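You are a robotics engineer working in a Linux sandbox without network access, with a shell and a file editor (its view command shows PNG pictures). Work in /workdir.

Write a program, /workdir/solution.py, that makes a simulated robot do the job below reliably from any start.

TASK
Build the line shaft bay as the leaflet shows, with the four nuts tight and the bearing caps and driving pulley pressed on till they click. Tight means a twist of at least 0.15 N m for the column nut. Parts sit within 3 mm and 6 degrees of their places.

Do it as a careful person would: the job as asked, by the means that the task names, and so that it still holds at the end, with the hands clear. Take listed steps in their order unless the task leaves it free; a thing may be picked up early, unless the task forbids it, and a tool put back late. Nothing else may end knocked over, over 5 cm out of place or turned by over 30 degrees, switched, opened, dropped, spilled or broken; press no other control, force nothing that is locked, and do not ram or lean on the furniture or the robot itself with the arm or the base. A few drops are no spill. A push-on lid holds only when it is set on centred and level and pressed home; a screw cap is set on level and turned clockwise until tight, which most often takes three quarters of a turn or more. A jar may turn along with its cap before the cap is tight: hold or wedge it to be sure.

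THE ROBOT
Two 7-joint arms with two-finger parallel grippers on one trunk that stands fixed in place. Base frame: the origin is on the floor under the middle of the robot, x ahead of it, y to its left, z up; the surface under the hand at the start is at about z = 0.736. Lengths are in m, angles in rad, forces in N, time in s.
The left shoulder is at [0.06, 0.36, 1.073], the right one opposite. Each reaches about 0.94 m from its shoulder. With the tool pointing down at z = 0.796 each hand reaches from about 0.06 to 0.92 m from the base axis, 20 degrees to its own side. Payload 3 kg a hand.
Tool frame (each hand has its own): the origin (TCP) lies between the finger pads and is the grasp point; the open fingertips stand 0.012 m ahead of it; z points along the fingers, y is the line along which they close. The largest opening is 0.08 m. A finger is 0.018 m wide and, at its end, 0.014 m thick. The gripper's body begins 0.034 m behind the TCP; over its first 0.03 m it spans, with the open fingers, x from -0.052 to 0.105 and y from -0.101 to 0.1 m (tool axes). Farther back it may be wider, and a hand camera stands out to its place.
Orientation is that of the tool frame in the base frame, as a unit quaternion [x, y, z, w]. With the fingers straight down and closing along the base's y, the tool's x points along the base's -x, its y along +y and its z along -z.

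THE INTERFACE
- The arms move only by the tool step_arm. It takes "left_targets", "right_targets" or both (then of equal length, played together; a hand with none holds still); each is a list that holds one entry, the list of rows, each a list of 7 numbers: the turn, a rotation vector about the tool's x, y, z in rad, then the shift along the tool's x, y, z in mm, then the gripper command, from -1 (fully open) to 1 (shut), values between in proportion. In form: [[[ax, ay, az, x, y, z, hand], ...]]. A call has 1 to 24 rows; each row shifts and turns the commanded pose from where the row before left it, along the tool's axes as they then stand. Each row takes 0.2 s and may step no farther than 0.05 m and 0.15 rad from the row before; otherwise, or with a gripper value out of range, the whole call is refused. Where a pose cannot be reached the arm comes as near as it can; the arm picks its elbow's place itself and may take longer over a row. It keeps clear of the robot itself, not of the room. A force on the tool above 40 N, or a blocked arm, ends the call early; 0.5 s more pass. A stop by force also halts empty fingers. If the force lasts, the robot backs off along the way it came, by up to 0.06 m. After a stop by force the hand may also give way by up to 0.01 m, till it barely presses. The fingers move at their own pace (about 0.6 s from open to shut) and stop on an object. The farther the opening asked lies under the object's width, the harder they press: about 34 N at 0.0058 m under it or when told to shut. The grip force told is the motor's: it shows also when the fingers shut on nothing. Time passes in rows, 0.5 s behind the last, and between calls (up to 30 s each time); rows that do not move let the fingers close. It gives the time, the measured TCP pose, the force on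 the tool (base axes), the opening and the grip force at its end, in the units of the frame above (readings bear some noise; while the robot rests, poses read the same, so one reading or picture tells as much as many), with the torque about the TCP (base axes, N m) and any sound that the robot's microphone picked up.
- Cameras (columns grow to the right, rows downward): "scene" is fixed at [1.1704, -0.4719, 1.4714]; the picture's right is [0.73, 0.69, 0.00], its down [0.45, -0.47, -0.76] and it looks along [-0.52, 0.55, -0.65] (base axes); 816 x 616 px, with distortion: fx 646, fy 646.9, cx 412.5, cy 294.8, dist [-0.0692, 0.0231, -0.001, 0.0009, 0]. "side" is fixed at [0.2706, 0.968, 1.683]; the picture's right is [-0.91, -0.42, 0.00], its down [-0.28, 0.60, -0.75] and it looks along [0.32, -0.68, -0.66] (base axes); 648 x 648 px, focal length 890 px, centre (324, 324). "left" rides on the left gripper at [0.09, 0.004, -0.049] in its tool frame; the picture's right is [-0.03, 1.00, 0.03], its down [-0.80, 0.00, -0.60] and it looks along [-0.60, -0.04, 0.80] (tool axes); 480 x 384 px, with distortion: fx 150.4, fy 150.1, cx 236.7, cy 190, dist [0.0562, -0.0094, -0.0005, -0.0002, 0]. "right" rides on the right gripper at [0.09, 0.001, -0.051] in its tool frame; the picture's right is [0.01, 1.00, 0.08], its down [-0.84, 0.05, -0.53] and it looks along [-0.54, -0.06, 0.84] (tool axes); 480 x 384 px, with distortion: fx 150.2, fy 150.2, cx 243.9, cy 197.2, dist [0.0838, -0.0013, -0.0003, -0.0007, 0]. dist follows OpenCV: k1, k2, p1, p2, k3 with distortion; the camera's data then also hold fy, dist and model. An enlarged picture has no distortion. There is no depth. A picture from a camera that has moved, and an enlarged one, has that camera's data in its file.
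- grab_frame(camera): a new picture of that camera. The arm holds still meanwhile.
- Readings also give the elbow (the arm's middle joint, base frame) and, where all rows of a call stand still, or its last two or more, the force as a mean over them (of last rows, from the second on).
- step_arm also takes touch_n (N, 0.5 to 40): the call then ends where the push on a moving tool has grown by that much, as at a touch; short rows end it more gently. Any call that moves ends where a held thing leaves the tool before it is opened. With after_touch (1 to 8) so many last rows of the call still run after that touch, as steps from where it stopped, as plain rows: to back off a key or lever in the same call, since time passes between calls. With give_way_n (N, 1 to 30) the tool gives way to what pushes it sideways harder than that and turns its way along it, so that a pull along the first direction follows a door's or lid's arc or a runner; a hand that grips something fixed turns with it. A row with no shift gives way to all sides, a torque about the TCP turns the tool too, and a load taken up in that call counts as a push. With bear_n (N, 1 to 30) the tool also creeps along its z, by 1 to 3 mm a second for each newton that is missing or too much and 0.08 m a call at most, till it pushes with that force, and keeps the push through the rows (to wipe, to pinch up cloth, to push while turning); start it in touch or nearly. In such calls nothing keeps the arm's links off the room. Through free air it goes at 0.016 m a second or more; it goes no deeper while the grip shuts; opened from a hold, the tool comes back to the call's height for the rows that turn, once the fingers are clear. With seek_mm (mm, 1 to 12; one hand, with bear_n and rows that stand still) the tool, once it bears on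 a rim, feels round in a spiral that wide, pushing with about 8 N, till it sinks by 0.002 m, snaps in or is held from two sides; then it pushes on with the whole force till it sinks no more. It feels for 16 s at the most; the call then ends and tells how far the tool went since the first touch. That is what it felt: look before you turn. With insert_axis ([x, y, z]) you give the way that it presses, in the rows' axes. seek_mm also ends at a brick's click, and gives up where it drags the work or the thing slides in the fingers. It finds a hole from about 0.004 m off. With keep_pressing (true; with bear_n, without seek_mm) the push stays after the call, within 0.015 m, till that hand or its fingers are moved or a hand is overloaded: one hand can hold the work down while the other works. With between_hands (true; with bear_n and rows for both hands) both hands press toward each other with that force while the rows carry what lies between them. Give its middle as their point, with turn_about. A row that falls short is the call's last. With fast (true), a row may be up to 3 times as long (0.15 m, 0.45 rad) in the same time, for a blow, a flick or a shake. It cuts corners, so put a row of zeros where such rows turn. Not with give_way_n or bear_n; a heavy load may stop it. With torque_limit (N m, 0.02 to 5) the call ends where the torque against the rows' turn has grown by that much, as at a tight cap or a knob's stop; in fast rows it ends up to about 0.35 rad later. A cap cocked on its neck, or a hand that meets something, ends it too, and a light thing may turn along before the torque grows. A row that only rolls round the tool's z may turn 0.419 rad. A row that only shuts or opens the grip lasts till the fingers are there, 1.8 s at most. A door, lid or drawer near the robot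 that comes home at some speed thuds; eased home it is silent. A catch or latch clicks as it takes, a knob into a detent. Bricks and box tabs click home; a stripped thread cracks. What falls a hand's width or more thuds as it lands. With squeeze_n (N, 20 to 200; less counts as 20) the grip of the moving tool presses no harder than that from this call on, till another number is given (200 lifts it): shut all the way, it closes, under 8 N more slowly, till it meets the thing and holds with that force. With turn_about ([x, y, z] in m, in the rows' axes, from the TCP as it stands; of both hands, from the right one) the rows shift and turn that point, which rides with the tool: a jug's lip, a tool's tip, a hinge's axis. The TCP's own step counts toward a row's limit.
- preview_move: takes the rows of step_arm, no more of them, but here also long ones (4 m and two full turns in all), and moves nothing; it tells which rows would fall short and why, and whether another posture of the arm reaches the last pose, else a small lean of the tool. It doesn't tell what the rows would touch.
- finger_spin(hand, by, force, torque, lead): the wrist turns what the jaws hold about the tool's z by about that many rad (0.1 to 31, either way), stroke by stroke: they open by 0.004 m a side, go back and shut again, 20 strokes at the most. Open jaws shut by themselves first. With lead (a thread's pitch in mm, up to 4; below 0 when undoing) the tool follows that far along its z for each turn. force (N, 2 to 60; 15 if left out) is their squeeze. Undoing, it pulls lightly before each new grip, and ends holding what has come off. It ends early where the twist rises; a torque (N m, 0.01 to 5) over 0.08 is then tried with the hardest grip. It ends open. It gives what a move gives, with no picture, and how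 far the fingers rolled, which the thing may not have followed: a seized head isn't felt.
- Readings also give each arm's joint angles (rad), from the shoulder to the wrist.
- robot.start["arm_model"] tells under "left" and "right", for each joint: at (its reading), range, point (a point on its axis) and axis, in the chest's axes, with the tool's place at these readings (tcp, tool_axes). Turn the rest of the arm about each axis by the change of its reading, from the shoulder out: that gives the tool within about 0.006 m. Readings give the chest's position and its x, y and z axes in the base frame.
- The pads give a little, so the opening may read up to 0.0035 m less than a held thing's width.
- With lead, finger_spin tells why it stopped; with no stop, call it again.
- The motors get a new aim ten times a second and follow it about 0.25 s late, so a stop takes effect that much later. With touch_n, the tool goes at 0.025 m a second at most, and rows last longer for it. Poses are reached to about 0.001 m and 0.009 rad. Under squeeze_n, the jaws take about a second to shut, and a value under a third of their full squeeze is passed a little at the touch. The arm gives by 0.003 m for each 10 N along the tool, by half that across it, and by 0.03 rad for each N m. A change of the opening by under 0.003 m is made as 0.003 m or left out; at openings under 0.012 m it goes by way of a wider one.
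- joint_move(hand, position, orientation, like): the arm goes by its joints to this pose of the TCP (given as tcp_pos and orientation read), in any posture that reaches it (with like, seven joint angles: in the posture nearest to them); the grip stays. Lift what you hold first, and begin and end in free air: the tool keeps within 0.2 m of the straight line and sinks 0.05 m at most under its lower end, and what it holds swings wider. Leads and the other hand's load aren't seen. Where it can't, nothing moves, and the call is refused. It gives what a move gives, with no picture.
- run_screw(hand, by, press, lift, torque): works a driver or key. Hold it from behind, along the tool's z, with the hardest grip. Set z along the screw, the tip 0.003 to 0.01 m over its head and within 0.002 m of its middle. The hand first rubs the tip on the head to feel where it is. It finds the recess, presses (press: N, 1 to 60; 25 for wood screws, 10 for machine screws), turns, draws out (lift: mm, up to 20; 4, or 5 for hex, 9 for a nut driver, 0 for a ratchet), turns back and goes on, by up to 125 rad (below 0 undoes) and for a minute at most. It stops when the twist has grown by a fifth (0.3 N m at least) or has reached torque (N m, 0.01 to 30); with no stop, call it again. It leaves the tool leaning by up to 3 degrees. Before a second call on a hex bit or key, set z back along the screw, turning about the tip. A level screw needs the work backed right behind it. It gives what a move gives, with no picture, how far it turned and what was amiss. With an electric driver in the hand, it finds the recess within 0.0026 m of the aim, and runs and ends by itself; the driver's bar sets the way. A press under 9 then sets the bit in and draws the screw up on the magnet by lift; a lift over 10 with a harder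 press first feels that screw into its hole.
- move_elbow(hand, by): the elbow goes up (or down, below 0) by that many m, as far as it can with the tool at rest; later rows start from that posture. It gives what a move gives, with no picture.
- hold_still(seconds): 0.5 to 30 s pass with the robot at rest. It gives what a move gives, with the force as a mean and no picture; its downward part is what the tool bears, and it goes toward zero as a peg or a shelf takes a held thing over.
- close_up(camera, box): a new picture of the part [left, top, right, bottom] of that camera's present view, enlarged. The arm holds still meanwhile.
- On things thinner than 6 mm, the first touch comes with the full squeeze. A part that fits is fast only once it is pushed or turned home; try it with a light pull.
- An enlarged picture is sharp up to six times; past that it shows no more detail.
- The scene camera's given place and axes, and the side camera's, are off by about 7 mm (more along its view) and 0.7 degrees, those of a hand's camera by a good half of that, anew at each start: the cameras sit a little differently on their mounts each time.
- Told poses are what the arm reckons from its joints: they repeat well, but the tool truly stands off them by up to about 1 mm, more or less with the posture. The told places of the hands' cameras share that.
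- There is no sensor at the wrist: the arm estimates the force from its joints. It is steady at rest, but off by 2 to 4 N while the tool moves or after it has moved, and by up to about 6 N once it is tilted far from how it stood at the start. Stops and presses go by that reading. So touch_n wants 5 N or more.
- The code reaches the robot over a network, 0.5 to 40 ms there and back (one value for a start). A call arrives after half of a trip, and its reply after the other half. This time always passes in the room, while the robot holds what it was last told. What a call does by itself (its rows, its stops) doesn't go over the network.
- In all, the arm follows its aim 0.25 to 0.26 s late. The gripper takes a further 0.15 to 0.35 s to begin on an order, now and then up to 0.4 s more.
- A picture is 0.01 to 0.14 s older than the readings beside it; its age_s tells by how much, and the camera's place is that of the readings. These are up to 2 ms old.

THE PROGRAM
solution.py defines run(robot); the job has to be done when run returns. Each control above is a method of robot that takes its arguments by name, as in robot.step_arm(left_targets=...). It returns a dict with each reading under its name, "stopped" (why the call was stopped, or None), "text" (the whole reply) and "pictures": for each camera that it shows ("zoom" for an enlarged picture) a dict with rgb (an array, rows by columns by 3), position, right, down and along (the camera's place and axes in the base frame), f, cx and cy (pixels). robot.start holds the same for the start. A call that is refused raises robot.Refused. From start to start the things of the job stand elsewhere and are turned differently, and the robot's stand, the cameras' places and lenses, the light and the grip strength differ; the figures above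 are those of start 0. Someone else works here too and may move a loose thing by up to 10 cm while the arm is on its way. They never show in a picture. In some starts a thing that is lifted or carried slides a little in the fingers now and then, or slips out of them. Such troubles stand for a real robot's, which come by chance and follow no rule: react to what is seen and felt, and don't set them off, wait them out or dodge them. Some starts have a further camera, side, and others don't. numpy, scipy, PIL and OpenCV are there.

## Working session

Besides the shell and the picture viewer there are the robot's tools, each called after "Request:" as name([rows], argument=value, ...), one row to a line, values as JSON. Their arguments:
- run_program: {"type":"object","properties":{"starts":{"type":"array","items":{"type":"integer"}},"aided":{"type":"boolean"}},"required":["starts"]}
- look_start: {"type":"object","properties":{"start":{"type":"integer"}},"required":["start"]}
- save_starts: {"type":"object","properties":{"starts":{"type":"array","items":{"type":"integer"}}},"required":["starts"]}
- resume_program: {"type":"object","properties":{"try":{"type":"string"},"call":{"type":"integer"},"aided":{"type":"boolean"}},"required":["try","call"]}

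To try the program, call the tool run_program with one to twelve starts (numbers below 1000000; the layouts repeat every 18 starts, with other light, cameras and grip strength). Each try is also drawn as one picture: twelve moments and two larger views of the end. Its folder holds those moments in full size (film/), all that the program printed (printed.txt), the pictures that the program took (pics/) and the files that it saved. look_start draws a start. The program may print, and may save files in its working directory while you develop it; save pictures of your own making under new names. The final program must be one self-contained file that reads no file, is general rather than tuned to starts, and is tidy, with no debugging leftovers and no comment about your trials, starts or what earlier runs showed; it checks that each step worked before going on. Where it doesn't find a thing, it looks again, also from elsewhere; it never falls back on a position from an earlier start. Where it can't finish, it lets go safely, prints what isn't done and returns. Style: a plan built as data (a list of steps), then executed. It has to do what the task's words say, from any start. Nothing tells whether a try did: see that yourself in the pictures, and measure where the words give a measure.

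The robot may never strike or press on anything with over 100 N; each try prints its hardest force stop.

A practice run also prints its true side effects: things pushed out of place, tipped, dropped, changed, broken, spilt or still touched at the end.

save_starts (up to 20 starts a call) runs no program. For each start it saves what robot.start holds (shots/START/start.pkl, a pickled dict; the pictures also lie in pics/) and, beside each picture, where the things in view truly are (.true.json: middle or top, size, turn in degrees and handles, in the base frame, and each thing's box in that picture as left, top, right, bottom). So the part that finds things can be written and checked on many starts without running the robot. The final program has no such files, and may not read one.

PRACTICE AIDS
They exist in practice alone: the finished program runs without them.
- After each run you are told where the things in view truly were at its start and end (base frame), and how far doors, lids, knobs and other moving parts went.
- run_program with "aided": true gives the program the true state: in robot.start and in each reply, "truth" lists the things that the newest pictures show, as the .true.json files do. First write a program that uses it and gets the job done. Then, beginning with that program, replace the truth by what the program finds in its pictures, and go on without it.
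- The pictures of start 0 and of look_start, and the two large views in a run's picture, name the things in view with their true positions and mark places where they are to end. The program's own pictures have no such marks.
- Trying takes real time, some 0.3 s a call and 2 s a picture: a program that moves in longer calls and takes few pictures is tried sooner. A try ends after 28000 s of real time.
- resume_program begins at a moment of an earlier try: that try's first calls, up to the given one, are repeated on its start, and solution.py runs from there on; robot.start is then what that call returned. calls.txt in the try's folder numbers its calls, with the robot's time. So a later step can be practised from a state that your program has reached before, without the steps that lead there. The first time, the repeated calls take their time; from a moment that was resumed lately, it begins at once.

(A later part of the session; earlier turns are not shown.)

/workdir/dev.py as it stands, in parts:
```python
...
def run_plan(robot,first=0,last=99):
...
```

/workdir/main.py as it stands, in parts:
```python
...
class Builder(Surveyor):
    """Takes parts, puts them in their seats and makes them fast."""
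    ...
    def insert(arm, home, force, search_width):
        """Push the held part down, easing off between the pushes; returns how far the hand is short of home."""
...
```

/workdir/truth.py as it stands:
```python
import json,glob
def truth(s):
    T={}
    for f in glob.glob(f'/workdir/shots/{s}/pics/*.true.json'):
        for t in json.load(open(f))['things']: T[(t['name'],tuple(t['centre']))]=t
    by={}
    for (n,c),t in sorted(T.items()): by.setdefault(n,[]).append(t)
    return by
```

Request:
run_program(starts=[2016,3025,4034,5061,6052,7061,8070,9079,10088,11097,12106,13115])

```text
start 2016: the program ran to its end; ended at 1562 s after 982 calls; force stops 0; side effects: none; picture: runs/057_start2016/film.png
truly, at the start (base frame, m): bay floor middle [0.762, 0.062, 0.751], turned -100.0 degrees; bay column middle [0.836, 0.271, 0.803], turned -100.0 degrees; bay column middle [0.782, 0.262, 0.803], turned -70.0 degrees; bay column middle [0.881, -0.091, 0.803], turned -92.0 degrees; bay column middle [0.948, -0.145, 0.803], turned -110.0 degrees; bay girder middle [0.559, 0.366, 0.747], turned -62.0 degrees; shaft bearing middle [0.718, 0.281, 0.75], turned -74.0 degrees; bay girder middle [0.73, 0.429, 0.747], turned -83.0 degrees; shaft bearing middle [0.789, 0.357, 0.75], turned -91.0 degrees; line shaft middle [0.778, -0.219, 0.769], turned 177.0 degrees; column nut middle [0.624, 0.053, 0.744], turned -99.0 degrees; column nut middle [0.56, 0.06, 0.744], turned -108.0 degrees; column nut middle [0.619, -0.016, 0.744], turned -107.0 degrees; column nut middle [0.692, -0.099, 0.744], turned -88.0 degrees; bearing cap middle [0.623, 0.279, 0.748], turned -67.0 degrees; bearing cap middle [0.564, 0.32, 0.748], turned -56.0 degrees
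truly, at the end (base frame, m): bay floor middle [0.762, 0.062, 0.751], turned -100.0 degrees; bay column middle [0.803, -0.022, 0.823], turned -101.0 degrees; bay column middle [0.83, 0.126, 0.823], turned -11.0 degrees; bay column middle [0.722, 0.145, 0.823], turned -12.0 degrees; bay column middle [0.695, -0.003, 0.823], turned 169.0 degrees; bay girder middle [0.749, -0.013, 0.872], turned 80.0 degrees; shaft bearing middle [0.775, 0.136, 0.891], turned -99.0 degrees; bay girder middle [0.775, 0.136, 0.872], turned -99.0 degrees; shaft bearing middle [0.749, -0.013, 0.891], turned -100.0 degrees; line shaft middle [0.76, 0.049, 0.894], turned -10.0 degrees; column nut middle [0.83, 0.126, 0.885], turned -114.0 degrees; column nut middle [0.722, 0.145, 0.885], turned -124.0 degrees; column nut middle [0.803, -0.022, 0.885], turned -141.0 degrees; column nut middle [0.695, -0.003, 0.885], turned -176.0 degrees; bearing cap middle [0.775, 0.136, 0.911], turned -99.0 degrees; bearing cap middle [0.749, -0.013, 0.911], turned -100.0 degrees
The line shaft bay is built.

start 3025: the program ran to its end; ended at 1683 s after 1146 calls; force stops 0; side effects: none; picture: runs/057_start3025/film.png
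truly, at the start (base frame, m): bay floor middle [0.807, -0.135, 0.753], turned -106.0 degrees; bay column middle [0.818, 0.034, 0.805], turned -53.0 degrees; bay column middle [0.893, 0.085, 0.805], turned -89.0 degrees; bay column middle [0.788, -0.302, 0.805], turned -71.0 degrees; bay column middle [0.892, -0.383, 0.805], turned -109.0 degrees; bay girder middle [0.77, 0.233, 0.749], turned -99.0 degrees; shaft bearing middle [0.571, 0.089, 0.753], turned 80.0 degrees; bay girder middle [0.778, 0.319, 0.749], turned -111.0 degrees; shaft bearing middle [0.719, 0.115, 0.753], turned 52.0 degrees; line shaft middle [0.711, -0.425, 0.771], turned 172.0 degrees; column nut middle [0.633, -0.122, 0.746], turned -104.0 degrees; column nut middle [0.673, -0.032, 0.746], turned -66.0 degrees; column nut middle [0.561, -0.047, 0.746], turned -101.0 degrees; column nut middle [0.612, -0.239, 0.746], turned -118.0 degrees; bearing cap middle [0.661, 0.098, 0.75], turned -80.0 degrees; bearing cap middle [0.806, 0.148, 0.75], turned -94.0 degrees
truly, at the end (base frame, m): bay floor middle [0.807, -0.135, 0.753], turned -106.0 degrees; bay column middle [0.881, -0.079, 0.825], turned -108.0 degrees; bay column middle [0.733, -0.191, 0.825], turned -108.0 degrees; bay column middle [0.838, -0.222, 0.825], turned -17.0 degrees; bay column middle [0.775, -0.048, 0.825], turned -18.0 degrees; bay girder middle [0.829, -0.063, 0.874], turned 75.0 degrees; shaft bearing middle [0.786, -0.207, 0.894], turned 73.0 degrees; bay girder middle [0.786, -0.207, 0.874], turned 75.0 degrees; shaft bearing middle [0.829, -0.063, 0.894], turned 75.0 degrees; line shaft middle [0.804, -0.147, 0.896], turned 163.0 degrees; column nut middle [0.838, -0.222, 0.887], turned -126.0 degrees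; column nut middle [0.881, -0.079, 0.887], turned 3.0 degrees; column nut middle [0.775, -0.048, 0.887], turned -123.0 degrees; column nut middle [0.733, -0.191, 0.887], turned -125.0 degrees; bearing cap middle [0.829, -0.063, 0.914], turned -105.0 degrees; bearing cap middle [0.786, -0.207, 0.914], turned -106.0 degrees
right girder: the girder is not where it was
The line shaft bay is built.

start 4034: the program ran to its end; ended at 1407 s after 939 calls; force stops 0; side effects: none; picture: runs/057_start4034/film.png
truly, at the start (base frame, m): bay floor middle [0.79, 0.14, 0.751], turned -73.0 degrees; bay column middle [0.73, 0.358, 0.803], turned -37.0 degrees; bay column middle [0.842, 0.407, 0.803], turned -58.0 degrees; bay column middle [0.882, 0.002, 0.803], turned -105.0 degrees; bay column middle [0.93, -0.096, 0.803], turned -65.0 degrees; bay girder middle [0.602, 0.428, 0.747], turned -97.0 degrees; shaft bearing middle [0.663, 0.36, 0.751], turned -80.0 degrees; bay girder middle [0.586, 0.562, 0.747], turned -77.0 degrees; shaft bearing middle [0.513, 0.34, 0.751], turned 85.0 degrees; line shaft middle [0.826, -0.127, 0.769], turned -175.0 degrees; column nut middle [0.624, 0.146, 0.744], turned -66.0 degrees; column nut middle [0.622, 0.235, 0.744], turned -77.0 degrees; column nut middle [0.614, 0.01, 0.744], turned -94.0 degrees; column nut middle [0.682, 0.033, 0.744], turned -36.0 degrees; bearing cap middle [0.588, 0.345, 0.748], turned -65.0 degrees; bearing cap middle [0.713, 0.457, 0.748], turned 138.0 degrees
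truly, at the end (base frame, m): bay floor middle [0.79, 0.14, 0.751], turned -73.0 degrees; bay column middle [0.82, 0.228, 0.823], turned -73.0 degrees; bay column middle [0.865, 0.085, 0.823], turned 17.0 degrees; bay column middle [0.716, 0.195, 0.823], turned -74.0 degrees; bay column middle [0.761, 0.052, 0.823], turned -74.0 degrees; bay girder middle [0.769, 0.212, 0.872], turned -72.0 degrees; shaft bearing middle [0.769, 0.212, 0.892], turned -72.0 degrees; bay girder middle [0.814, 0.069, 0.872], turned -71.0 degrees; shaft bearing middle [0.814, 0.069, 0.892], turned 109.0 degrees; line shaft middle [0.795, 0.128, 0.894], turned 18.0 degrees; column nut middle [0.716, 0.195, 0.885], turned -96.0 degrees; column nut middle [0.82, 0.228, 0.885], turned -91.0 degrees; column nut middle [0.761, 0.052, 0.885], turned -107.0 degrees; column nut middle [0.865, 0.085, 0.885], turned -50.0 degrees; bearing cap middle [0.769, 0.212, 0.912], turned -73.0 degrees; bearing cap middle [0.814, 0.069, 0.912], turned 108.0 degrees
The line shaft bay is built.

start 5061: the program ran to its end; ended at 1681 s after 1129 calls; force stops 0; side effects: none; picture: runs/057_start5061/film.png
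truly, at the start (base frame, m): bay floor middle [0.779, -0.114, 0.763], turned -100.0 degrees; bay column middle [0.85, 0.066, 0.815], turned -90.0 degrees; bay column middle [0.869, 0.137, 0.815], turned -67.0 degrees; bay column middle [0.88, -0.298, 0.815], turned -139.0 degrees; bay column middle [0.826, -0.414, 0.815], turned -102.0 degrees; bay girder middle [0.693, 0.229, 0.76], turned -93.0 degrees; shaft bearing middle [0.737, 0.087, 0.763], turned -67.0 degrees; bay girder middle [0.761, 0.369, 0.76], turned -91.0 degrees; shaft bearing middle [0.643, 0.08, 0.763], turned -63.0 degrees; line shaft middle [0.728, -0.445, 0.781], turned -162.0 degrees; column nut middle [0.589, -0.085, 0.756], turned -92.0 degrees; column nut middle [0.635, 0.028, 0.756], turned -124.0 degrees; column nut middle [0.619, -0.146, 0.756], turned -97.0 degrees; column nut middle [0.602, -0.267, 0.756], turned -87.0 degrees; bearing cap middle [0.799, 0.134, 0.76], turned -74.0 degrees; bearing cap middle [0.631, 0.136, 0.76], turned -95.0 degrees
truly, at the end (base frame, m): bay floor middle [0.779, -0.114, 0.763], turned -100.0 degrees; bay column middle [0.738, -0.031, 0.835], turned -101.0 degrees; bay column middle [0.712, -0.178, 0.835], turned -102.0 degrees; bay column middle [0.846, -0.049, 0.835], turned 170.0 degrees; bay column middle [0.82, -0.197, 0.835], turned -101.0 degrees; bay girder middle [0.792, -0.04, 0.885], turned 81.0 degrees; shaft bearing middle [0.766, -0.188, 0.904], turned 81.0 degrees; bay girder middle [0.766, -0.188, 0.885], turned 81.0 degrees; shaft bearing middle [0.792, -0.04, 0.904], turned -99.0 degrees; line shaft middle [0.777, -0.126, 0.906], turned 170.0 degrees; column nut middle [0.738, -0.031, 0.897], turned -111.0 degrees; column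 nut middle [0.846, -0.049, 0.897], turned -158.0 degrees; column nut middle [0.82, -0.197, 0.897], turned -117.0 degrees; column nut middle [0.712, -0.178, 0.897], turned -108.0 degrees; bearing cap middle [0.766, -0.188, 0.924], turned 80.0 degrees; bearing cap middle [0.792, -0.04, 0.924], turned -99.0 degrees
right bearing: the bearing is not where it was
The line shaft bay is built.

start 6052: the program ran to its end; ended at 9197 s after 2218 calls; force stops 0; side effects: none; picture: runs/057_start6052/film.png
truly, at the start (base frame, m): bay floor middle [0.784, 0.012, 0.761], turned -76.0 degrees; bay column middle [0.858, 0.271, 0.813], turned -77.0 degrees; bay column middle [0.88, 0.359, 0.813], turned -48.0 degrees; bay column middle [0.853, -0.135, 0.813], turned -65.0 degrees; bay column middle [0.958, -0.219, 0.813], turned -68.0 degrees; bay girder middle [0.663, 0.397, 0.758], turned -47.0 degrees; shaft bearing middle [0.779, 0.269, 0.761], turned -87.0 degrees; bay girder middle [0.617, 0.471, 0.758], turned -62.0 degrees; shaft bearing middle [0.773, 0.216, 0.761], turned -94.0 degrees; line shaft middle [0.76, -0.291, 0.779], turned -162.0 degrees; column nut middle [0.639, 0.055, 0.754], turned -74.0 degrees; column nut middle [0.576, 0.111, 0.754], turned -61.0 degrees; column nut middle [0.625, -0.019, 0.754], turned -67.0 degrees; column nut middle [0.66, -0.063, 0.754], turned -41.0 degrees; bearing cap middle [0.585, 0.237, 0.758], turned -57.0 degrees; bearing cap middle [0.69, 0.188, 0.758], turned -67.0 degrees
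truly, at the end (base frame, m): bay floor middle [0.784, 0.012, 0.761], turned -76.0 degrees; bay column middle [0.75, -0.075, 0.833], turned -76.0 degrees; bay column middle [0.819, 0.098, 0.833], turned -75.0 degrees; bay column middle [0.856, -0.048, 0.833], turned -76.0 degrees; bay column middle [0.712, 0.071, 0.833], turned 14.0 degrees; bay girder middle [0.764, 0.094, 0.883], turned -85.0 degrees; shaft bearing middle [0.779, 0.269, 0.761], turned -87.0 degrees; bay girder middle [0.617, 0.471, 0.758], turned -62.0 degrees; shaft bearing middle [0.773, 0.216, 0.761], turned -94.0 degrees; line shaft middle [0.76, -0.291, 0.779], turned -162.0 degrees; column nut middle [0.639, 0.055, 0.754], turned -74.0 degrees; column nut middle [0.576, 0.111, 0.754], turned -61.0 degrees; column nut middle [0.625, -0.019, 0.754], turned -67.0 degrees; column nut middle [0.66, -0.063, 0.754], turned -41.0 degrees; bearing cap middle [0.585, 0.237, 0.758], turned -57.0 degrees; bearing cap middle [0.69, 0.188, 0.758], turned -67.0 degrees
far left column: the column slipped out of the fingers
left girder: the girder is not in its seat
left girder: a girder is not to be seen
left girder: a girder is not to be seen
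left girder: a girder is not to be seen
left girder: a girder is not to be seen
Not done: left girder, right girder, far left nut, far right nut, near left nut, near right nut, left bearing, right bearing, line shaft, left cap, right cap, driving pulley.

start 7061: the program ran to its end; ended at 1979 s after 1359 calls; force stops 0; side effects: none; picture: runs/057_start7061/film.png
truly, at the start (base frame, m): bay floor middle [0.769, -0.215, 0.764], turned -97.0 degrees; bay column middle [0.75, -0.044, 0.816], turned -109.0 degrees; bay column middle [0.84, 0.028, 0.816], turned -116.0 degrees; bay column middle [0.817, -0.412, 0.816], turned -117.0 degrees; bay column middle [0.775, -0.447, 0.816], turned -74.0 degrees; bay girder middle [0.759, 0.156, 0.76], turned -99.0 degrees; shaft bearing middle [0.647, -0.002, 0.764], turned -93.0 degrees; bay girder middle [0.769, 0.224, 0.76], turned -99.0 degrees; shaft bearing middle [0.798, 0.1, 0.764], turned -89.0 degrees; line shaft middle [0.66, -0.471, 0.782], turned 177.0 degrees; column nut middle [0.559, -0.12, 0.757], turned -131.0 degrees; column nut middle [0.641, -0.112, 0.757], turned -116.0 degrees; column nut middle [0.635, -0.205, 0.757], turned -150.0 degrees; column nut middle [0.53, -0.169, 0.757], turned -80.0 degrees; bearing cap middle [0.629, 0.082, 0.761], turned -77.0 degrees; bearing cap middle [0.715, 0.01, 0.761], turned -103.0 degrees
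truly, at the end (base frame, m): bay floor middle [0.77, -0.215, 0.764], turned -97.0 degrees; bay column middle [0.833, -0.147, 0.836], turned 172.0 degrees; bay column middle [0.706, -0.283, 0.836], turned -98.0 degrees; bay column middle [0.724, -0.134, 0.836], turned -9.0 degrees; bay column middle [0.815, -0.296, 0.836], turned -97.0 degrees; bay girder middle [0.779, -0.141, 0.885], turned 83.0 degrees; shaft bearing middle [0.78, -0.141, 0.905], turned -97.0 degrees; bay girder middle [0.761, -0.289, 0.885], turned 84.0 degrees; shaft bearing middle [0.761, -0.29, 0.905], turned -96.0 degrees; line shaft middle [0.768, -0.228, 0.907], turned 173.0 degrees; column nut middle [0.724, -0.134, 0.898], turned -51.0 degrees; column nut middle [0.833, -0.147, 0.898], turned -98.0 degrees; column nut middle [0.815, -0.296, 0.898], turned -143.0 degrees; column nut middle [0.706, -0.283, 0.898], turned -115.0 degrees; bearing cap middle [0.761, -0.29, 0.924], turned -96.0 degrees; bearing cap middle [0.78, -0.141, 0.924], turned -97.0 degrees
far left nut: the nut slipped out of the fingers
near left nut: the nut slipped out of the fingers
right cap: the cap slipped out of the fingers
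right cap: the cap slipped out of the fingers
driving pulley: the pulley slipped out of the fingers
The line shaft bay is built.

start 8070: the program ran to its end; ended at 1771 s after 1182 calls; force stops 0; side effects: none; picture: runs/057_start8070/film.png
truly, at the start (base frame, m): bay floor middle [0.751, -0.05, 0.759], turned -85.0 degrees; bay column middle [0.83, 0.154, 0.811], turned -123.0 degrees; bay column middle [0.881, 0.275, 0.811], turned -138.0 degrees; bay column middle [0.913, -0.196, 0.811], turned -66.0 degrees; bay column middle [0.831, -0.217, 0.811], turned -70.0 degrees; bay girder middle [0.703, 0.312, 0.756], turned -85.0 degrees; shaft bearing middle [0.69, 0.176, 0.759], turned -89.0 degrees; bay girder middle [0.735, 0.447, 0.756], turned -69.0 degrees; shaft bearing middle [0.825, 0.197, 0.759], turned -94.0 degrees; line shaft middle [0.746, -0.325, 0.777], turned 165.0 degrees; column nut middle [0.558, 0.013, 0.752], turned -113.0 degrees; column nut middle [0.567, 0.086, 0.752], turned -84.0 degrees; column nut middle [0.566, -0.05, 0.752], turned -54.0 degrees; column nut middle [0.584, -0.159, 0.752], turned -92.0 degrees; bearing cap middle [0.725, 0.251, 0.756], turned -88.0 degrees; bearing cap middle [0.564, 0.227, 0.756], turned -99.0 degrees
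truly, at the end (base frame, m): bay floor middle [0.751, -0.05, 0.759], turned -85.0 degrees; bay column middle [0.799, 0.029, 0.831], turned -86.0 degrees; bay column middle [0.689, 0.019, 0.831], turned -176.0 degrees; bay column middle [0.703, -0.13, 0.831], turned 4.0 degrees; bay column middle [0.812, -0.12, 0.831], turned -85.0 degrees; bay girder middle [0.744, 0.023, 0.881], turned -84.0 degrees; shaft bearing middle [0.744, 0.024, 0.9], turned -84.0 degrees; bay girder middle [0.758, -0.125, 0.881], turned 96.0 degrees; shaft bearing middle [0.758, -0.126, 0.9], turned -84.0 degrees; line shaft middle [0.752, -0.063, 0.902], turned -174.0 degrees; column nut middle [0.689, 0.019, 0.893], turned -144.0 degrees; column nut middle [0.799, 0.029, 0.893], turned -98.0 degrees; column nut middle [0.812, -0.12, 0.893], turned -86.0 degrees; column nut middle [0.703, -0.13, 0.893], turned -140.0 degrees; bearing cap middle [0.744, 0.024, 0.92], turned -84.0 degrees; bearing cap middle [0.758, -0.126, 0.92], turned 96.0 degrees
right cap: the cap is not where it was
right cap: the cap slipped out of the fingers
right cap: the fingers missed the cap
The line shaft bay is built.

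start 9079: the program ran to its end; ended at 1519 s after 1077 calls; force stops 0; side effects: none; picture: runs/057_start9079/film.png
truly, at the start (base frame, m): bay floor middle [0.733, -0.265, 0.749], turned -114.0 degrees; bay column middle [0.842, -0.059, 0.801], turned -87.0 degrees; bay column middle [0.91, 0.048, 0.801], turned -74.0 degrees; bay column middle [0.798, -0.475, 0.801], turned -92.0 degrees; bay column middle [0.868, -0.503, 0.801], turned -84.0 degrees; bay girder middle [0.785, 0.088, 0.746], turned -101.0 degrees; shaft bearing middle [0.697, -0.046, 0.749], turned -129.0 degrees; bay girder middle [0.875, 0.215, 0.746], turned -96.0 degrees; shaft bearing middle [0.762, -0.022, 0.749], turned -113.0 degrees; line shaft middle [0.629, -0.583, 0.767], turned 155.0 degrees; column nut middle [0.567, -0.143, 0.742], turned -116.0 degrees; column nut middle [0.588, -0.089, 0.742], turned -92.0 degrees; column nut middle [0.551, -0.186, 0.742], turned -119.0 degrees; column nut middle [0.578, -0.282, 0.742], turned -75.0 degrees; bearing cap middle [0.724, 0.042, 0.746], turned -81.0 degrees; bearing cap middle [0.662, 0.014, 0.746], turned -74.0 degrees
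truly, at the end (base frame, m): bay floor middle [0.733, -0.265, 0.749], turned -114.0 degrees; bay column middle [0.713, -0.174, 0.821], turned -24.0 degrees; bay column middle [0.653, -0.312, 0.821], turned -115.0 degrees; bay column middle [0.814, -0.218, 0.821], turned -24.0 degrees; bay column middle [0.754, -0.355, 0.821], turned -115.0 degrees; bay girder middle [0.764, -0.196, 0.871], turned 68.0 degrees; shaft bearing middle [0.764, -0.196, 0.89], turned -112.0 degrees; bay girder middle [0.703, -0.333, 0.871], turned 68.0 degrees; shaft bearing middle [0.703, -0.334, 0.89], turned -113.0 degrees; line shaft middle [0.728, -0.277, 0.892], turned 156.0 degrees; column nut middle [0.814, -0.218, 0.883], turned -142.0 degrees; column nut middle [0.713, -0.174, 0.883], turned -114.0 degrees; column nut middle [0.653, -0.312, 0.883], turned -160.0 degrees; column nut middle [0.754, -0.355, 0.883], turned -55.0 degrees; bearing cap middle [0.703, -0.334, 0.91], turned -114.0 degrees; bearing cap middle [0.764, -0.196, 0.91], turned -113.0 degrees
The line shaft bay is built.

start 10088: the program ran to its end; ended at 1683 s after 1122 calls; force stops 0; side effects: none; picture: runs/057_start10088/film.png
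truly, at the start (base frame, m): bay floor middle [0.774, 0.131, 0.757], turned -81.0 degrees; bay column middle [0.741, 0.316, 0.809], turned -87.0 degrees; bay column middle [0.757, 0.387, 0.809], turned -57.0 degrees; bay column middle [0.889, -0.038, 0.809], turned -114.0 degrees; bay column middle [0.883, -0.124, 0.809], turned -109.0 degrees; bay girder middle [0.547, 0.427, 0.753], turned -76.0 degrees; shaft bearing middle [0.67, 0.347, 0.757], turned -76.0 degrees; bay girder middle [0.514, 0.522, 0.753], turned -67.0 degrees; shaft bearing middle [0.559, 0.159, 0.757], turned 95.0 degrees; line shaft middle [0.809, -0.161, 0.775], turned -176.0 degrees; column nut middle [0.643, 0.125, 0.75], turned -68.0 degrees; column nut middle [0.599, 0.216, 0.75], turned -97.0 degrees; column nut middle [0.606, 0.072, 0.75], turned -76.0 degrees; column nut middle [0.586, -0.023, 0.75], turned -47.0 degrees; bearing cap middle [0.708, 0.458, 0.754], turned 66.0 degrees; bearing cap middle [0.596, 0.393, 0.754], turned -61.0 degrees
truly, at the end (base frame, m): bay floor middle [0.774, 0.131, 0.757], turned -81.0 degrees; bay column middle [0.817, 0.214, 0.829], turned -82.0 degrees; bay column middle [0.839, 0.066, 0.829], turned 8.0 degrees; bay column middle [0.731, 0.049, 0.829], turned -83.0 degrees; bay column middle [0.708, 0.197, 0.829], turned -83.0 degrees; bay girder middle [0.763, 0.205, 0.878], turned -81.0 degrees; shaft bearing middle [0.764, 0.205, 0.898], turned -80.0 degrees; bay girder middle [0.785, 0.057, 0.878], turned -81.0 degrees; shaft bearing middle [0.785, 0.057, 0.898], turned 99.0 degrees; line shaft middle [0.776, 0.118, 0.9], turned 8.0 degrees; column nut middle [0.708, 0.197, 0.891], turned -128.0 degrees; column nut middle [0.817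, 0.214, 0.891], turned -126.0 degrees; column nut middle [0.839, 0.066, 0.891], turned -102.0 degrees; column nut middle [0.731, 0.049, 0.891], turned -76.0 degrees; bearing cap middle [0.785, 0.057, 0.918], turned -81.0 degrees; bearing cap middle [0.764, 0.205, 0.918], turned -81.0 degrees
far left column: the column slipped out of the fingers
far left column: the column slipped out of the fingers
near right nut: the nut slipped out of the fingers
near right nut: the nut slipped out of the fingers
right bearing: the bearing slipped out of the fingers
The line shaft bay is built.

start 11097: the program ran to its end; ended at 1513 s after 1059 calls; force stops 0; side effects: none; picture: runs/057_start11097/film.png
truly, at the start (base frame, m): bay floor middle [0.738, -0.06, 0.748], turned -80.0 degrees; bay column middle [0.819, 0.11, 0.799], turned -87.0 degrees; bay column middle [0.807, 0.188, 0.799], turned -65.0 degrees; bay column middle [0.798, -0.269, 0.799], turned -58.0 degrees; bay column middle [0.92, -0.358, 0.799], turned -84.0 degrees; bay girder middle [0.74, 0.282, 0.744], turned -102.0 degrees; shaft bearing middle [0.737, 0.154, 0.747], turned 68.0 degrees; bay girder middle [0.771, 0.384, 0.744], turned -79.0 degrees; shaft bearing middle [0.702, 0.244, 0.747], turned -101.0 degrees; line shaft middle [0.703, -0.391, 0.765], turned -171.0 degrees; column nut middle [0.594, -0.001, 0.741], turned -86.0 degrees; column nut middle [0.593, 0.049, 0.741], turned -94.0 degrees; column nut middle [0.628, -0.22, 0.741], turned -67.0 degrees; column nut middle [0.562, -0.188, 0.741], turned -66.0 degrees; bearing cap middle [0.691, 0.113, 0.744], turned 79.0 degrees; bearing cap middle [0.624, 0.085, 0.744], turned -127.0 degrees
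truly, at the end (base frame, m): bay floor middle [0.738, -0.06, 0.748], turned -80.0 degrees; bay column middle [0.671, 0.004, 0.819], turned -82.0 degrees; bay column middle [0.779, 0.023, 0.819], turned -82.0 degrees; bay column middle [0.805, -0.125, 0.819], turned -80.0 degrees; bay column middle [0.697, -0.143, 0.819], turned -82.0 degrees; bay girder middle [0.726, 0.013, 0.869], turned -79.0 degrees; shaft bearing middle [0.726, 0.013, 0.888], turned 100.0 degrees; bay girder middle [0.751, -0.135, 0.869], turned 100.0 degrees; shaft bearing middle [0.751, -0.135, 0.888], turned 100.0 degrees; line shaft middle [0.741, -0.073, 0.89], turned -170.0 degrees; column nut middle [0.697, -0.143, 0.881], turned -110.0 degrees; column nut middle [0.779, 0.023, 0.881], turned -133.0 degrees; column nut middle [0.805, -0.125, 0.881], turned 28.0 degrees; column nut middle [0.671, 0.004, 0.881], turned -74.0 degrees; bearing cap middle [0.726, 0.013, 0.908], turned 100.0 degrees; bearing cap middle [0.751, -0.135, 0.908], turned -80.0 degrees
The line shaft bay is built.

start 12106: the program ran to its end; ended at 1620 s after 1076 calls; force stops 0; side effects: none; picture: runs/057_start12106/film.png
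truly, at the start (base frame, m): bay floor middle [0.738, -0.098, 0.755], turned -89.0 degrees; bay column middle [0.839, 0.057, 0.807], turned -114.0 degrees; bay column middle [0.803, 0.108, 0.807], turned -116.0 degrees; bay column middle [0.846, -0.269, 0.807], turned -66.0 degrees; bay column middle [0.928, -0.373, 0.807], turned -53.0 degrees; bay girder middle [0.802, 0.229, 0.751], turned -86.0 degrees; shaft bearing middle [0.674, 0.07, 0.755], turned -110.0 degrees; bay girder middle [0.814, 0.361, 0.751], turned -138.0 degrees; shaft bearing middle [0.84, 0.164, 0.755], turned -52.0 degrees; line shaft middle [0.695, -0.36, 0.773], turned 165.0 degrees; column nut middle [0.581, -0.059, 0.748], turned -74.0 degrees; column nut middle [0.579, 0.041, 0.748], turned -130.0 degrees; column nut middle [0.554, -0.155, 0.748], turned -134.0 degrees; column nut middle [0.565, -0.259, 0.748], turned -74.0 degrees; bearing cap middle [0.756, 0.141, 0.752], turned -96.0 degrees; bearing cap middle [0.648, 0.117, 0.752], turned -87.0 degrees
truly, at the end (base frame, m): bay floor middle [0.738, -0.098, 0.755], turned -89.0 degrees; bay column middle [0.684, -0.174, 0.827], turned 179.0 degrees; bay column middle [0.682, -0.025, 0.827], turned -180.0 degrees; bay column middle [0.791, -0.022, 0.827], turned -90.0 degrees; bay column middle [0.794, -0.172, 0.827], turned -90.0 degrees; bay girder middle [0.737, -0.025, 0.876], turned -89.0 degrees; shaft bearing middle [0.737, -0.025, 0.896], turned -89.0 degrees; bay girder middle [0.74, -0.174, 0.876], turned 91.0 degrees; shaft bearing middle [0.74, -0.175, 0.896], turned -89.0 degrees; line shaft middle [0.739, -0.113, 0.898], turned -179.0 degrees; column nut middle [0.791, -0.022, 0.889], turned -89.0 degrees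; column nut middle [0.682, -0.025, 0.889], turned -160.0 degrees; column nut middle [0.794, -0.172, 0.889], turned -167.0 degrees; column nut middle [0.684, -0.174, 0.889], turned -91.0 degrees; bearing cap middle [0.74, -0.175, 0.916], turned 91.0 degrees; bearing cap middle [0.737, -0.025, 0.916], turned -89.0 degrees
The line shaft bay is built.

start 13115: the program ran to its end; ended at 1806 s after 1170 calls; force stops 0; side effects: none; picture: runs/057_start13115/film.png
truly, at the start (base frame, m): bay floor middle [0.745, -0.092, 0.758], turned -73.0 degrees; bay column middle [0.824, 0.066, 0.81], turned -79.0 degrees; bay column middle [0.833, 0.13, 0.81], turned -97.0 degrees; bay column middle [0.869, -0.349, 0.81], turned -96.0 degrees; bay column middle [0.836, -0.42, 0.81], turned -57.0 degrees; bay girder middle [0.823, 0.187, 0.754], turned -93.0 degrees; shaft bearing middle [0.677, 0.052, 0.757], turned -66.0 degrees; bay girder middle [0.817, 0.3, 0.754], turned -109.0 degrees; shaft bearing middle [0.693, 0.136, 0.757], turned -105.0 degrees; line shaft middle [0.715, -0.445, 0.775], turned 154.0 degrees; column nut middle [0.549, -0.089, 0.751], turned -73.0 degrees; column nut middle [0.574, 0.026, 0.751], turned -64.0 degrees; column nut middle [0.564, -0.201, 0.751], turned -85.0 degrees; column nut middle [0.539, -0.254, 0.751], turned -83.0 degrees; bearing cap middle [0.756, 0.133, 0.755], turned -123.0 degrees; bearing cap middle [0.636, 0.15, 0.755], turned -55.0 degrees
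truly, at the end (base frame, m): bay floor middle [0.745, -0.092, 0.758], turned -73.0 degrees; bay column middle [0.775, -0.004, 0.83], turned -163.0 degrees; bay column middle [0.671, -0.036, 0.83], turned -164.0 degrees; bay column middle [0.714, -0.18, 0.83], turned -75.0 degrees; bay column middle [0.819, -0.148, 0.83], turned -74.0 degrees; bay girder middle [0.767, -0.164, 0.879], turned -73.0 degrees; shaft bearing middle [0.724, -0.021, 0.898], turned -72.0 degrees; bay girder middle [0.724, -0.021, 0.879], turned -72.0 degrees; shaft bearing middle [0.768, -0.164, 0.898], turned -73.0 degrees; line shaft middle [0.75, -0.106, 0.9], turned -163.0 degrees; column nut middle [0.671, -0.036, 0.892], turned -90.0 degrees; column nut middle [0.775, -0.004, 0.892], turned -78.0 degrees; column nut middle [0.819, -0.148, 0.892], turned -98.0 degrees; column nut middle [0.714, -0.18, 0.892], turned -130.0 degrees; bearing cap middle [0.768, -0.164, 0.918], turned 107.0 degrees; bearing cap middle [0.724, -0.021, 0.918], turned -72.0 degrees
right girder: the girder slipped out of the fingers
The line shaft bay is built.
```

```bash
cd /workdir; d=runs/057_start6052; ls $d | head; ls $d/pics | sed -n '1p;$p'; sed -n 335,420p $d/calls.txt | cut -c1-150
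```

```text
calls.txt
film
film.png
pics
printed.txt
solution.py
000_left.json
999_zoom.png
335 456.5 s close_up
336 456.5 s close_up
337 457.9 s step_arm
338 459.2 s step_arm
339 460.3 s step_arm
340 461.7 s step_arm
341 463.0 s step_arm
342 467.0 s step_arm
343 468.5 s step_arm
344 469.6 s hold_still
345 469.6 s close_up
346 469.7 s close_up
347 477.0 s close_up
348 486.4 s step_arm
349 488.7 s step_arm
350 489.9 s step_arm
351 490.9 s hold_still
352 490.9 s close_up
353 494.5 s step_arm
354 495.5 s hold_still
355 495.5 s close_up
356 497.8 s step_arm
357 498.6 s step_arm
358 499.7 s step_arm
359 500.9 s step_arm
360 501.9 s hold_still
361 501.9 s close_up
362 501.9 s close_up
363 503.2 s step_arm
364 507.1 s step_arm
365 507.9 s step_arm
366 508.9 s hold_still
367 508.9 s close_up
368 509.1 s close_up
369 512.8 s step_arm
370 513.8 s hold_still
371 513.8 s close_up
372 513.9 s close_up
373 514.0 s close_up
374 515.9 s step_arm
375 517.5 s step_arm
376 518.6 s step_arm
377 520.2 s step_arm
378 521.3 s step_arm
379 522.4 s hold_still
380 522.4 s close_up
381 523.5 s step_arm
382 527.0 s step_arm
383 528.9 s step_arm
384 530.0 s step_arm
385 531.1 s hold_still
386 531.1 s close_up
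387 533.8 s step_arm
388 534.8 s hold_still
389 534.8 s close_up
390 536.3 s step_arm
391 538.0 s step_arm
392 539.1 s step_arm
393 540.2 s hold_still
394 540.2 s close_up
395 540.2 s close_up
396 540.3 s close_up
397 542.2 s step_arm
398 545.1 s step_arm
399 546.1 s hold_still
400 546.2 s close_up
401 546.4 s close_up
402 546.4 s close_up
403 550.8 s step_arm
404 551.8 s hold_still
405 551.8 s close_up
406 551.9 s close_up
407 551.9 s close_up
408 552.1 s close_up
409 552.2 s close_up
410 555.3 s step_arm
411 558.6 s step_arm
412 559.7 s step_arm
413 561.4 s step_arm
414 562.8 s step_arm
415 563.8 s hold_still
416 563.8 s close_up
417 563.9 s close_up
418 564.7 s step_arm
419 565.4 s step_arm
420 566.5 s hold_still
```

View /workdir/runs/057_start6052/film.png

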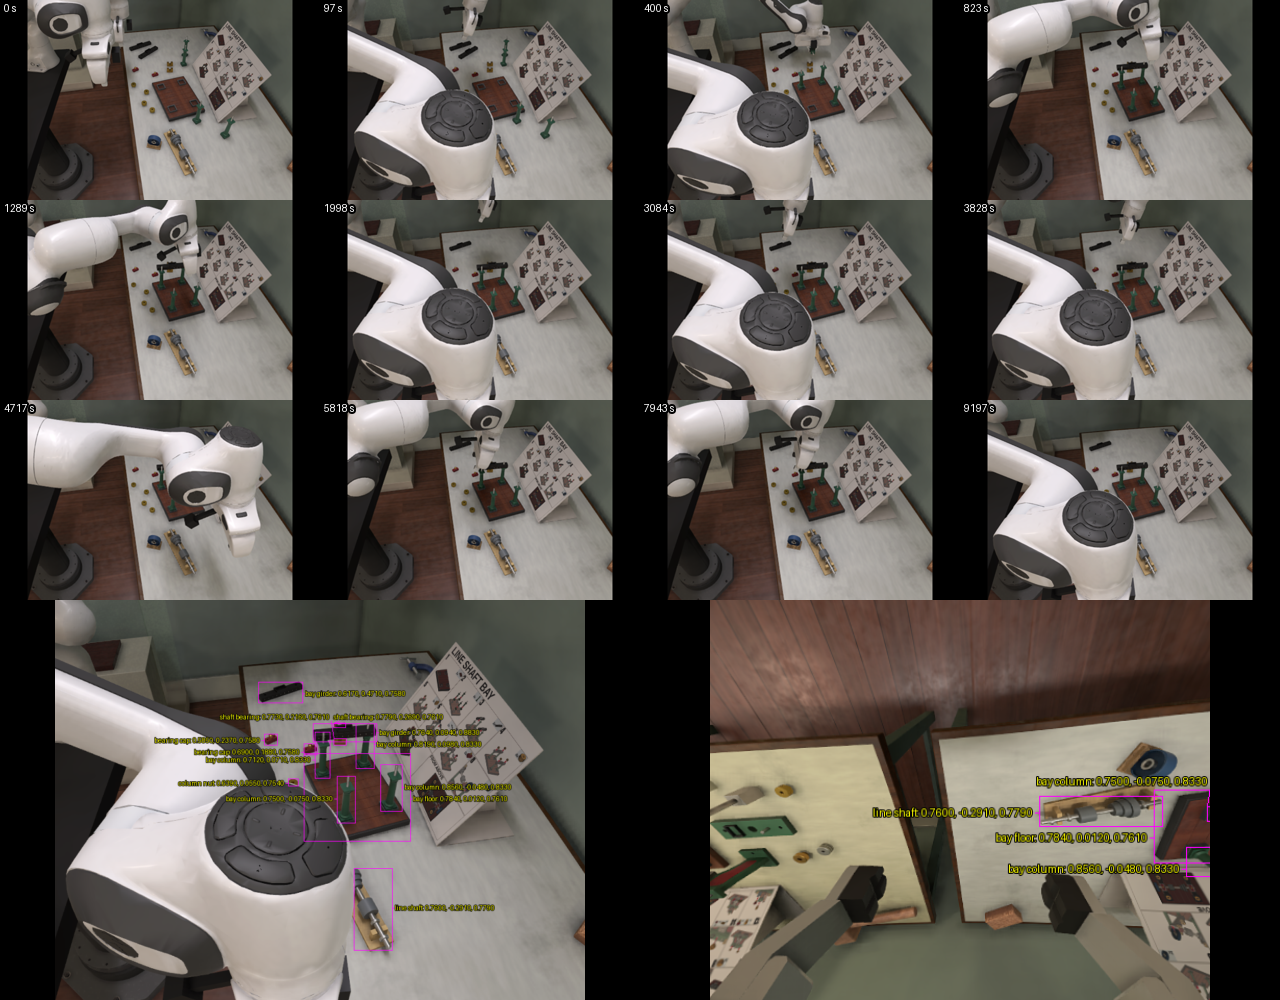

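```bash
cd /workdir && sed -n 1,200p dev.py | cut -c1-190; cat mo.py; sed -n 421,470p runs/057_start6052/calls.txt | tr '\n' ';'
```

```text
"""Development hooks: logging, overlay pictures, truth in place of the survey."""
import sys,os,pickle,time,inspect
sys.path.insert(0,'/workdir')
import main
from main import *
from truth import truth
np.set_printoptions(precision=2,suppress=True,linewidth=200)
LOG=open('log.txt','w');N=[0,0];T0=time.time()
def log(*a): print(*a,file=LOG,flush=True)
def start_no(): return int(os.getcwd().split('start')[-1].split('_')[0])
def p6(T): return np.r_[T[:3,3],Rotation.from_matrix(T[:3,:3]).as_rotvec(degrees=True)]
def who(n=2):
    out=[];f=sys._getframe(n)
    while f and len(out)<3:
        nm=f.f_code.co_name
        if nm[0]!='<' and nm not in('best_fit','fit','move','glide','settle','w','bear_down','close_in','attempt','execute','run_plan','run','_run_code','_run_module_code','run_path','main')
        f=f.f_back
    return '<'.join(out)
_call=Rig.call
def call(self,control,**kw):
    r=_call(self,control,**kw);N[0]+=1
    sd=kw.get('hand') or kw.get('camera') or ('left' if 'left_targets' in kw else 'right' if 'right_targets' in kw else getattr(self,'last','right'))
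    self.last=sd
    if control=='close_up':
        import json
        os.makedirs('raw',exist_ok=True);pc=r['pictures']['zoom'];cv2.imwrite(f'raw/{N[0]}.jpg',pc['rgb'][...,::-1],[1,96])
        json.dump({k:np.asarray(v).tolist() for k,v in pc.items() if k!='rgb'},open(f'raw/{N[0]}.json','w'))
    if control not in('close_up','grab_frame'):
        a=self.arms[sd=='right'];e=0
        ex={k:v for k,v in kw.items() if 'targets' not in k and k not in('seconds','insert_axis')}
        lines=[l for l in r['text'].splitlines() if not l.startswith(('left_','right_','t:','chest')) and 'joints allow' not in l and 'stops so far' not in l]
        if 'left_targets' in kw and 'right_targets' in kw: lines.append(f"R p{self.arms[1].pose[:3,3].round(1)} F{self.arms[1].force.round(1)} g{self.arms[1].gap:.1f}")
        if who().startswith('go'): lines.insert(0,'J'+str(np.round(a.reading('joint angles'),1)))
        log(f"#{N[0]} t{r['t']:.0f} {control[:4]} {sd[0]} {who()} {ex or ''} p{a.pose[:3,3].round(1)} F{a.force.round(1)} M{a.twist:.2f} g{a.gap:.1f}/{a.reading('gripper_force'):.0f}", ' | '
    return r
Rig.call=call
_adjust=main.adjust
def shape_name(sh): return next((k for k,v in vars(main).items() if v is sh),'PAD')
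LAST=[None,0]
def adjust_(sights,spread,reaches,*more):
    x,met,l=_adjust(sights,spread,reaches,*more)
    key=(N[0],who().split('<')[0],sights[-1].shape if sights else None)
    if key==LAST[0] and key[1] in('sight_seat','locate','sight') and met<LAST[1]: return x,met,l
    LAST[:]=key,met
    if not DRAW[0] or (who().startswith('identify') and met<.45): return x,met,l
    N[1]+=1;os.makedirs('ov',exist_ok=True);ims=[]
    ims={}
    for s in sights:
        v=s.view;cam,pose=s.place(x)
        if id(v) not in ims: ims[id(v)]=(255*(np.clip(v.rgb,0,255)/255)**.8).astype(np.uint8)
        _,px,_,_=v.edges(s.shape,v.pose@inverse(cam)@pose,s.others,s.of_hand)
        for q in px.round().astype(int): ims[id(v)][q[1],q[0]]=(0,255,0) if s.shape is not COLUMN else (255,0,255)
    cv2.imwrite(f'ov/{N[1]:03d}.jpg',np.hstack(list(ims.values())[-4:])[...,::-1],[1,92])
    log(f"   fit{N[1]} @{N[0]} {who()} {shape_name(sights[-1].shape)} met {met:.2f} len {l:.0f} x {x}")
    return x,met,l
DRAW=[True]
main.adjust=adjust_
def save(B,tag):
    st=dict(n=N[0],floor=B.bench.floor,table=B.bench.table,top=B.bench.top,sounds=B.rig.sounds,
        parts=[(p.kind.name,p.pose,p.seat,p.kind.lies.index(p.lie)) for p in B.bench.parts],fix=[(shape_name(p.shape),p.pose) for p in B.bench.fixtures],
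        arms=[dict(camera_error=a.camera_error,white=a.white,opening=a.opening,width=a.width,grasp=a.grasp,mount=a.mount,lens=a.lens,posture=a.posture,shoulder=a.shoulder,held=B.bench.parts.
    os.makedirs('/workdir/states',exist_ok=True)
    pickle.dump(st,open(f'/workdir/states/{start_no()}_{tag}.pkl','wb'));log('== saved',tag,'call',N[0],'real',round(time.time()-T0))
def restore(robot,tag):
    st=pickle.load(open(f'/workdir/states/{start_no()}_{tag}.pkl','rb'));N[0]=st['n']
    s0=pickle.load(open('/workdir/shots/0/start.pkl','rb'))
    class R:
        start={**s0,**robot.start,'pictures':s0['pictures']}
        def __getattr__(s,k): return getattr(robot,k)
    B=Builder(R());b=B.bench;b.floor,b.table,b.top,B.rig.sounds=st['floor'],st['table'],st['top'],st['sounds']
    b.parts=[Thing(KINDS[k].shape,p,KINDS[k],KINDS[k].lies[sum(l)],s) for k,p,s,*l in st['parts']];b.fixtures=[Thing(getattr(main,k),p) for k,p in st['fix']]
    for a,d in zip(B.arms,st['arms']):
        vars(a).update(d);a.held=None if d['held'] is None else b.parts[d['held']]
    return B
def run_plan(robot,first=0,last=99):
    import traceback
    B=restore(robot,str(first)) if first else Builder(robot)
    def pr(*a): log('!!',*a);print(N[0],*a)
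    main.print=pr
    try:
        for k,step in list(enumerate(PLAN))[first:last]:
            if k: save(B,str(k))
            log('=====',k,step[0])
            if execute(B,[step]): pr('FAILED',k);break
        attempt('clear',B.withdraw,B.let_go)
    except RuntimeError as e: pr("FAILED",e)
    except Exception: pr(traceback.format_exc())
    print('calls',N[0],'real',round(time.time()-T0));log('END')
    return B
def lie_no(p): return p.kind.lies.index(p.lie) if p.lie in p.kind.lies else -1
_identify=Surveyor.identify
def identify(self,arm,guesses):
    n=len(self.bench.parts);mets=[];bf=main.best_fit
    def w(*a,**k):
        r=bf(*a,**k);mets.append(r[1]);return r
    main.best_fit=w
    try: _identify(self,arm,guesses)
    finally: main.best_fit=bf
    log('   ID',guesses[0].middle[:2].round(),' '.join(f'{g.kind.name[:3]}{lie_no(g)}:{m:.2f}' for g,m in zip(guesses,mets)),'=>',' '.join(f'{g.met:.2f}' for g in guesses) if any(g.met>m+.00
Surveyor.identify=identify
_take=Builder.reach
def take(self,way,*a):
    p=way.part;f=lambda T:f'{T[:3,3].round()} yaw{hand_yaw(T):.0f} tilt{tilt_of(T@DOWN):.0f} roll{way.arm.roll(T):.0f} bend{way.arm.bends(T).round()} slack{way.arm.slack(T):.0f}'
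    log('  TAKE',p.kind.name,lie_no(p),way.arm.side,f'w{way.grip.width:.0f} cost{way.cost:.0f}{" PINCH"*way.grip.makeshift}',f(way.start@way.grip.entry),'->',f(way.goal@way.grip.pose))
    _take(self,way,*a)
Builder.reach=take
def topple(B,p,rng,axes=np.eye(4),tip=68,holds=None):
    b=B.bench;K=p.kind;old=p.lie
    p.lie=fallen(K.shape,axes,tip,holds)
    spots=b.all_spots(p,p.lie.tipped);rng.shuffle(spots)
    w=next(w for i in range(0,len(spots),5) if (w:=b.transfer(p,p.pose,p.lie,spots[i:i+5],B.arms)))
    B.relay(w);return b.parts[-1]
import cv2,numpy as np,sys
# mo.py cols run:r123 run:o45 ...  (r raw, o overlay; last 480 px of overlay)
cols=int(sys.argv[1]);ims=[];run=None
for a in sys.argv[2:]:
    if ':' in a: run,a=a.split(':')
    if a[0]=='r': im=cv2.imread(f'runs/{run}/raw/{a[1:]}.jpg');ims.append((255*(im/255)**.7).astype(np.uint8))
    else:
        im=cv2.imread(f'runs/{run}/ov/{int(a[1:]):03d}.jpg')
        ims+=[im[:,k:k+480] for k in range(0,im.shape[1],480)] if a[0]=='O' else [im[:,-480:]]
ims=[cv2.resize(i,(480,384)) for i in ims]
ims+=[np.zeros_like(ims[0])]*(-len(ims)%cols)
cv2.imwrite('v/a.png',np.vstack([np.hstack(ims[i:i+cols]) for i in range(0,len(ims),cols)]))
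421 566.5 s close_up;422 566.5 s close_up;423 567.6 s step_arm;424 568.6 s hold_still;425 568.6 s close_up;426 568.7 s close_up;427 570.9 s step_arm;428 571.9 s step_arm;429 573.4 s step_arm;430 575.2 s step_arm;431 576.2 s hold_still;432 576.3 s close_up;433 576.5 s close_up;434 586.2 s close_up;435 596.2 s close_up;436 605.7 s close_up;437 615.4 s close_up;438 631.6 s close_up;439 646.7 s close_up;440 663.5 s close_up;441 680.8 s step_arm;442 682.3 s step_arm;443 683.3 s hold_still;444 683.3 s close_up;445 683.5 s close_up;446 692.5 s close_up;447 701.3 s close_up;448 710.2 s close_up;449 728.1 s close_up;450 745.7 s close_up;451 763.3 s close_up;452 780.2 s close_up;453 795.9 s close_up;454 812.4 s step_arm;455 815.6 s step_arm;456 820.1 s step_arm;457 820.9 s step_arm;458 823.2 s step_arm;459 824.2 s hold_still;460 824.2 s close_up;461 824.6 s close_up;462 832.5 s close_up;463 848.9 s close_up;464 863.2 s step_arm;465 867.0 s step_arm;466 870.8 s step_arm;467 871.6 s step_arm;468 872.7 s hold_still;469 872.7 s close_up;470 873.0 s close_up;
```

```bash
cd /workdir && cat > solution.py <<'EOF'
import sys
sys.path.insert(0,'/workdir')
from dev import *
def run(robot):
    main.IMPASSES=1
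    old=Builder.inspect
    def inspect(self,arm,part,floor):
        try: old(self,arm,part,floor)
        except Trouble as e: raise RuntimeError(str(e))
    Builder.inspect=inspect
    run_plan(robot,0,7)
EOF
python3 - <<'EOF'
import cv2,numpy as np,glob,json
d='/workdir/runs/057_start6052/'
calls=[l.split() for l in open(d+'calls.txt') if 'close_up' in l]
idx={int(c[0]):i+1 for i,c in enumerate(calls)}
ims=[]
for c in (386,389,394,395,396,401,402,405,406,407,408,409,416,417,421,422):
    im=cv2.imread(d+f'pics/{idx[c]:03d}_zoom.png');im=(255*(im/255)**.7).astype(np.uint8)
    cv2.putText(im,str(c),(5,25),0,.8,(0,255,255),2);ims.append(cv2.resize(im,(400,320)))
cv2.imwrite('/workdir/v/a.png',np.vstack([np.hstack(ims[i:i+4]) for i in range(0,16,4)]));print('ok')
EOF
```

```text
[ WARN:0@0.019] global loadsave.cpp:275 findDecoder imread_('/workdir/runs/057_start6052/pics/118_zoom.png'): can't open/read file: check file path/integrity
Traceback (most recent call last):
  File "<stdin>", line 7, in <module>
TypeError: unsupported operand type(s) for /: 'NoneType' and 'int'
```

Request:
run_program(starts=[6052])

```text
start 6052: the program ran to its end; ended at 371 s after 304 calls; force stops 0; side effects: none; picture: runs/058_start6052/film.png
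truly, at the start (base frame, m): bay floor middle [0.784, 0.012, 0.761], turned -76.0 degrees; bay column middle [0.858, 0.271, 0.813], turned -77.0 degrees; bay column middle [0.88, 0.359, 0.813], turned -48.0 degrees; bay column middle [0.853, -0.135, 0.813], turned -65.0 degrees; bay column middle [0.958, -0.219, 0.813], turned -68.0 degrees; bay girder middle [0.663, 0.397, 0.758], turned -47.0 degrees; shaft bearing middle [0.779, 0.269, 0.761], turned -87.0 degrees; bay girder middle [0.617, 0.471, 0.758], turned -62.0 degrees; shaft bearing middle [0.773, 0.216, 0.761], turned -94.0 degrees; line shaft middle [0.76, -0.291, 0.779], turned -162.0 degrees; column nut middle [0.639, 0.055, 0.754], turned -74.0 degrees; column nut middle [0.576, 0.111, 0.754], turned -61.0 degrees; column nut middle [0.625, -0.019, 0.754], turned -67.0 degrees; column nut middle [0.66, -0.063, 0.754], turned -41.0 degrees; bearing cap middle [0.585, 0.237, 0.758], turned -57.0 degrees; bearing cap middle [0.69, 0.188, 0.758], turned -67.0 degrees
truly, at the end (base frame, m): bay floor middle [0.784, 0.012, 0.761], turned -76.0 degrees; bay column middle [0.819, 0.098, 0.833], turned -75.0 degrees; bay column middle [0.713, 0.071, 0.833], turned -76.0 degrees; bay column middle [0.856, -0.048, 0.833], turned -75.0 degrees; bay column middle [0.749, -0.075, 0.833], turned -76.0 degrees; bay girder middle [0.766, 0.084, 0.883], turned -76.0 degrees; shaft bearing middle [0.779, 0.269, 0.761], turned -87.0 degrees; bay girder middle [0.617, 0.471, 0.758], turned -62.0 degrees; shaft bearing middle [0.773, 0.216, 0.761], turned -94.0 degrees; line shaft middle [0.76, -0.291, 0.779], turned -162.0 degrees; column nut middle [0.639, 0.055, 0.754], turned -74.0 degrees; column nut middle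 [0.576, 0.111, 0.754], turned -61.0 degrees; column nut middle [0.625, -0.019, 0.754], turned -67.0 degrees; column nut middle [0.66, -0.063, 0.754], turned -41.0 degrees; bearing cap middle [0.585, 0.237, 0.758], turned -57.0 degrees; bearing cap middle [0.69, 0.188, 0.758], turned -67.0 degrees
calls 304 real 364
```

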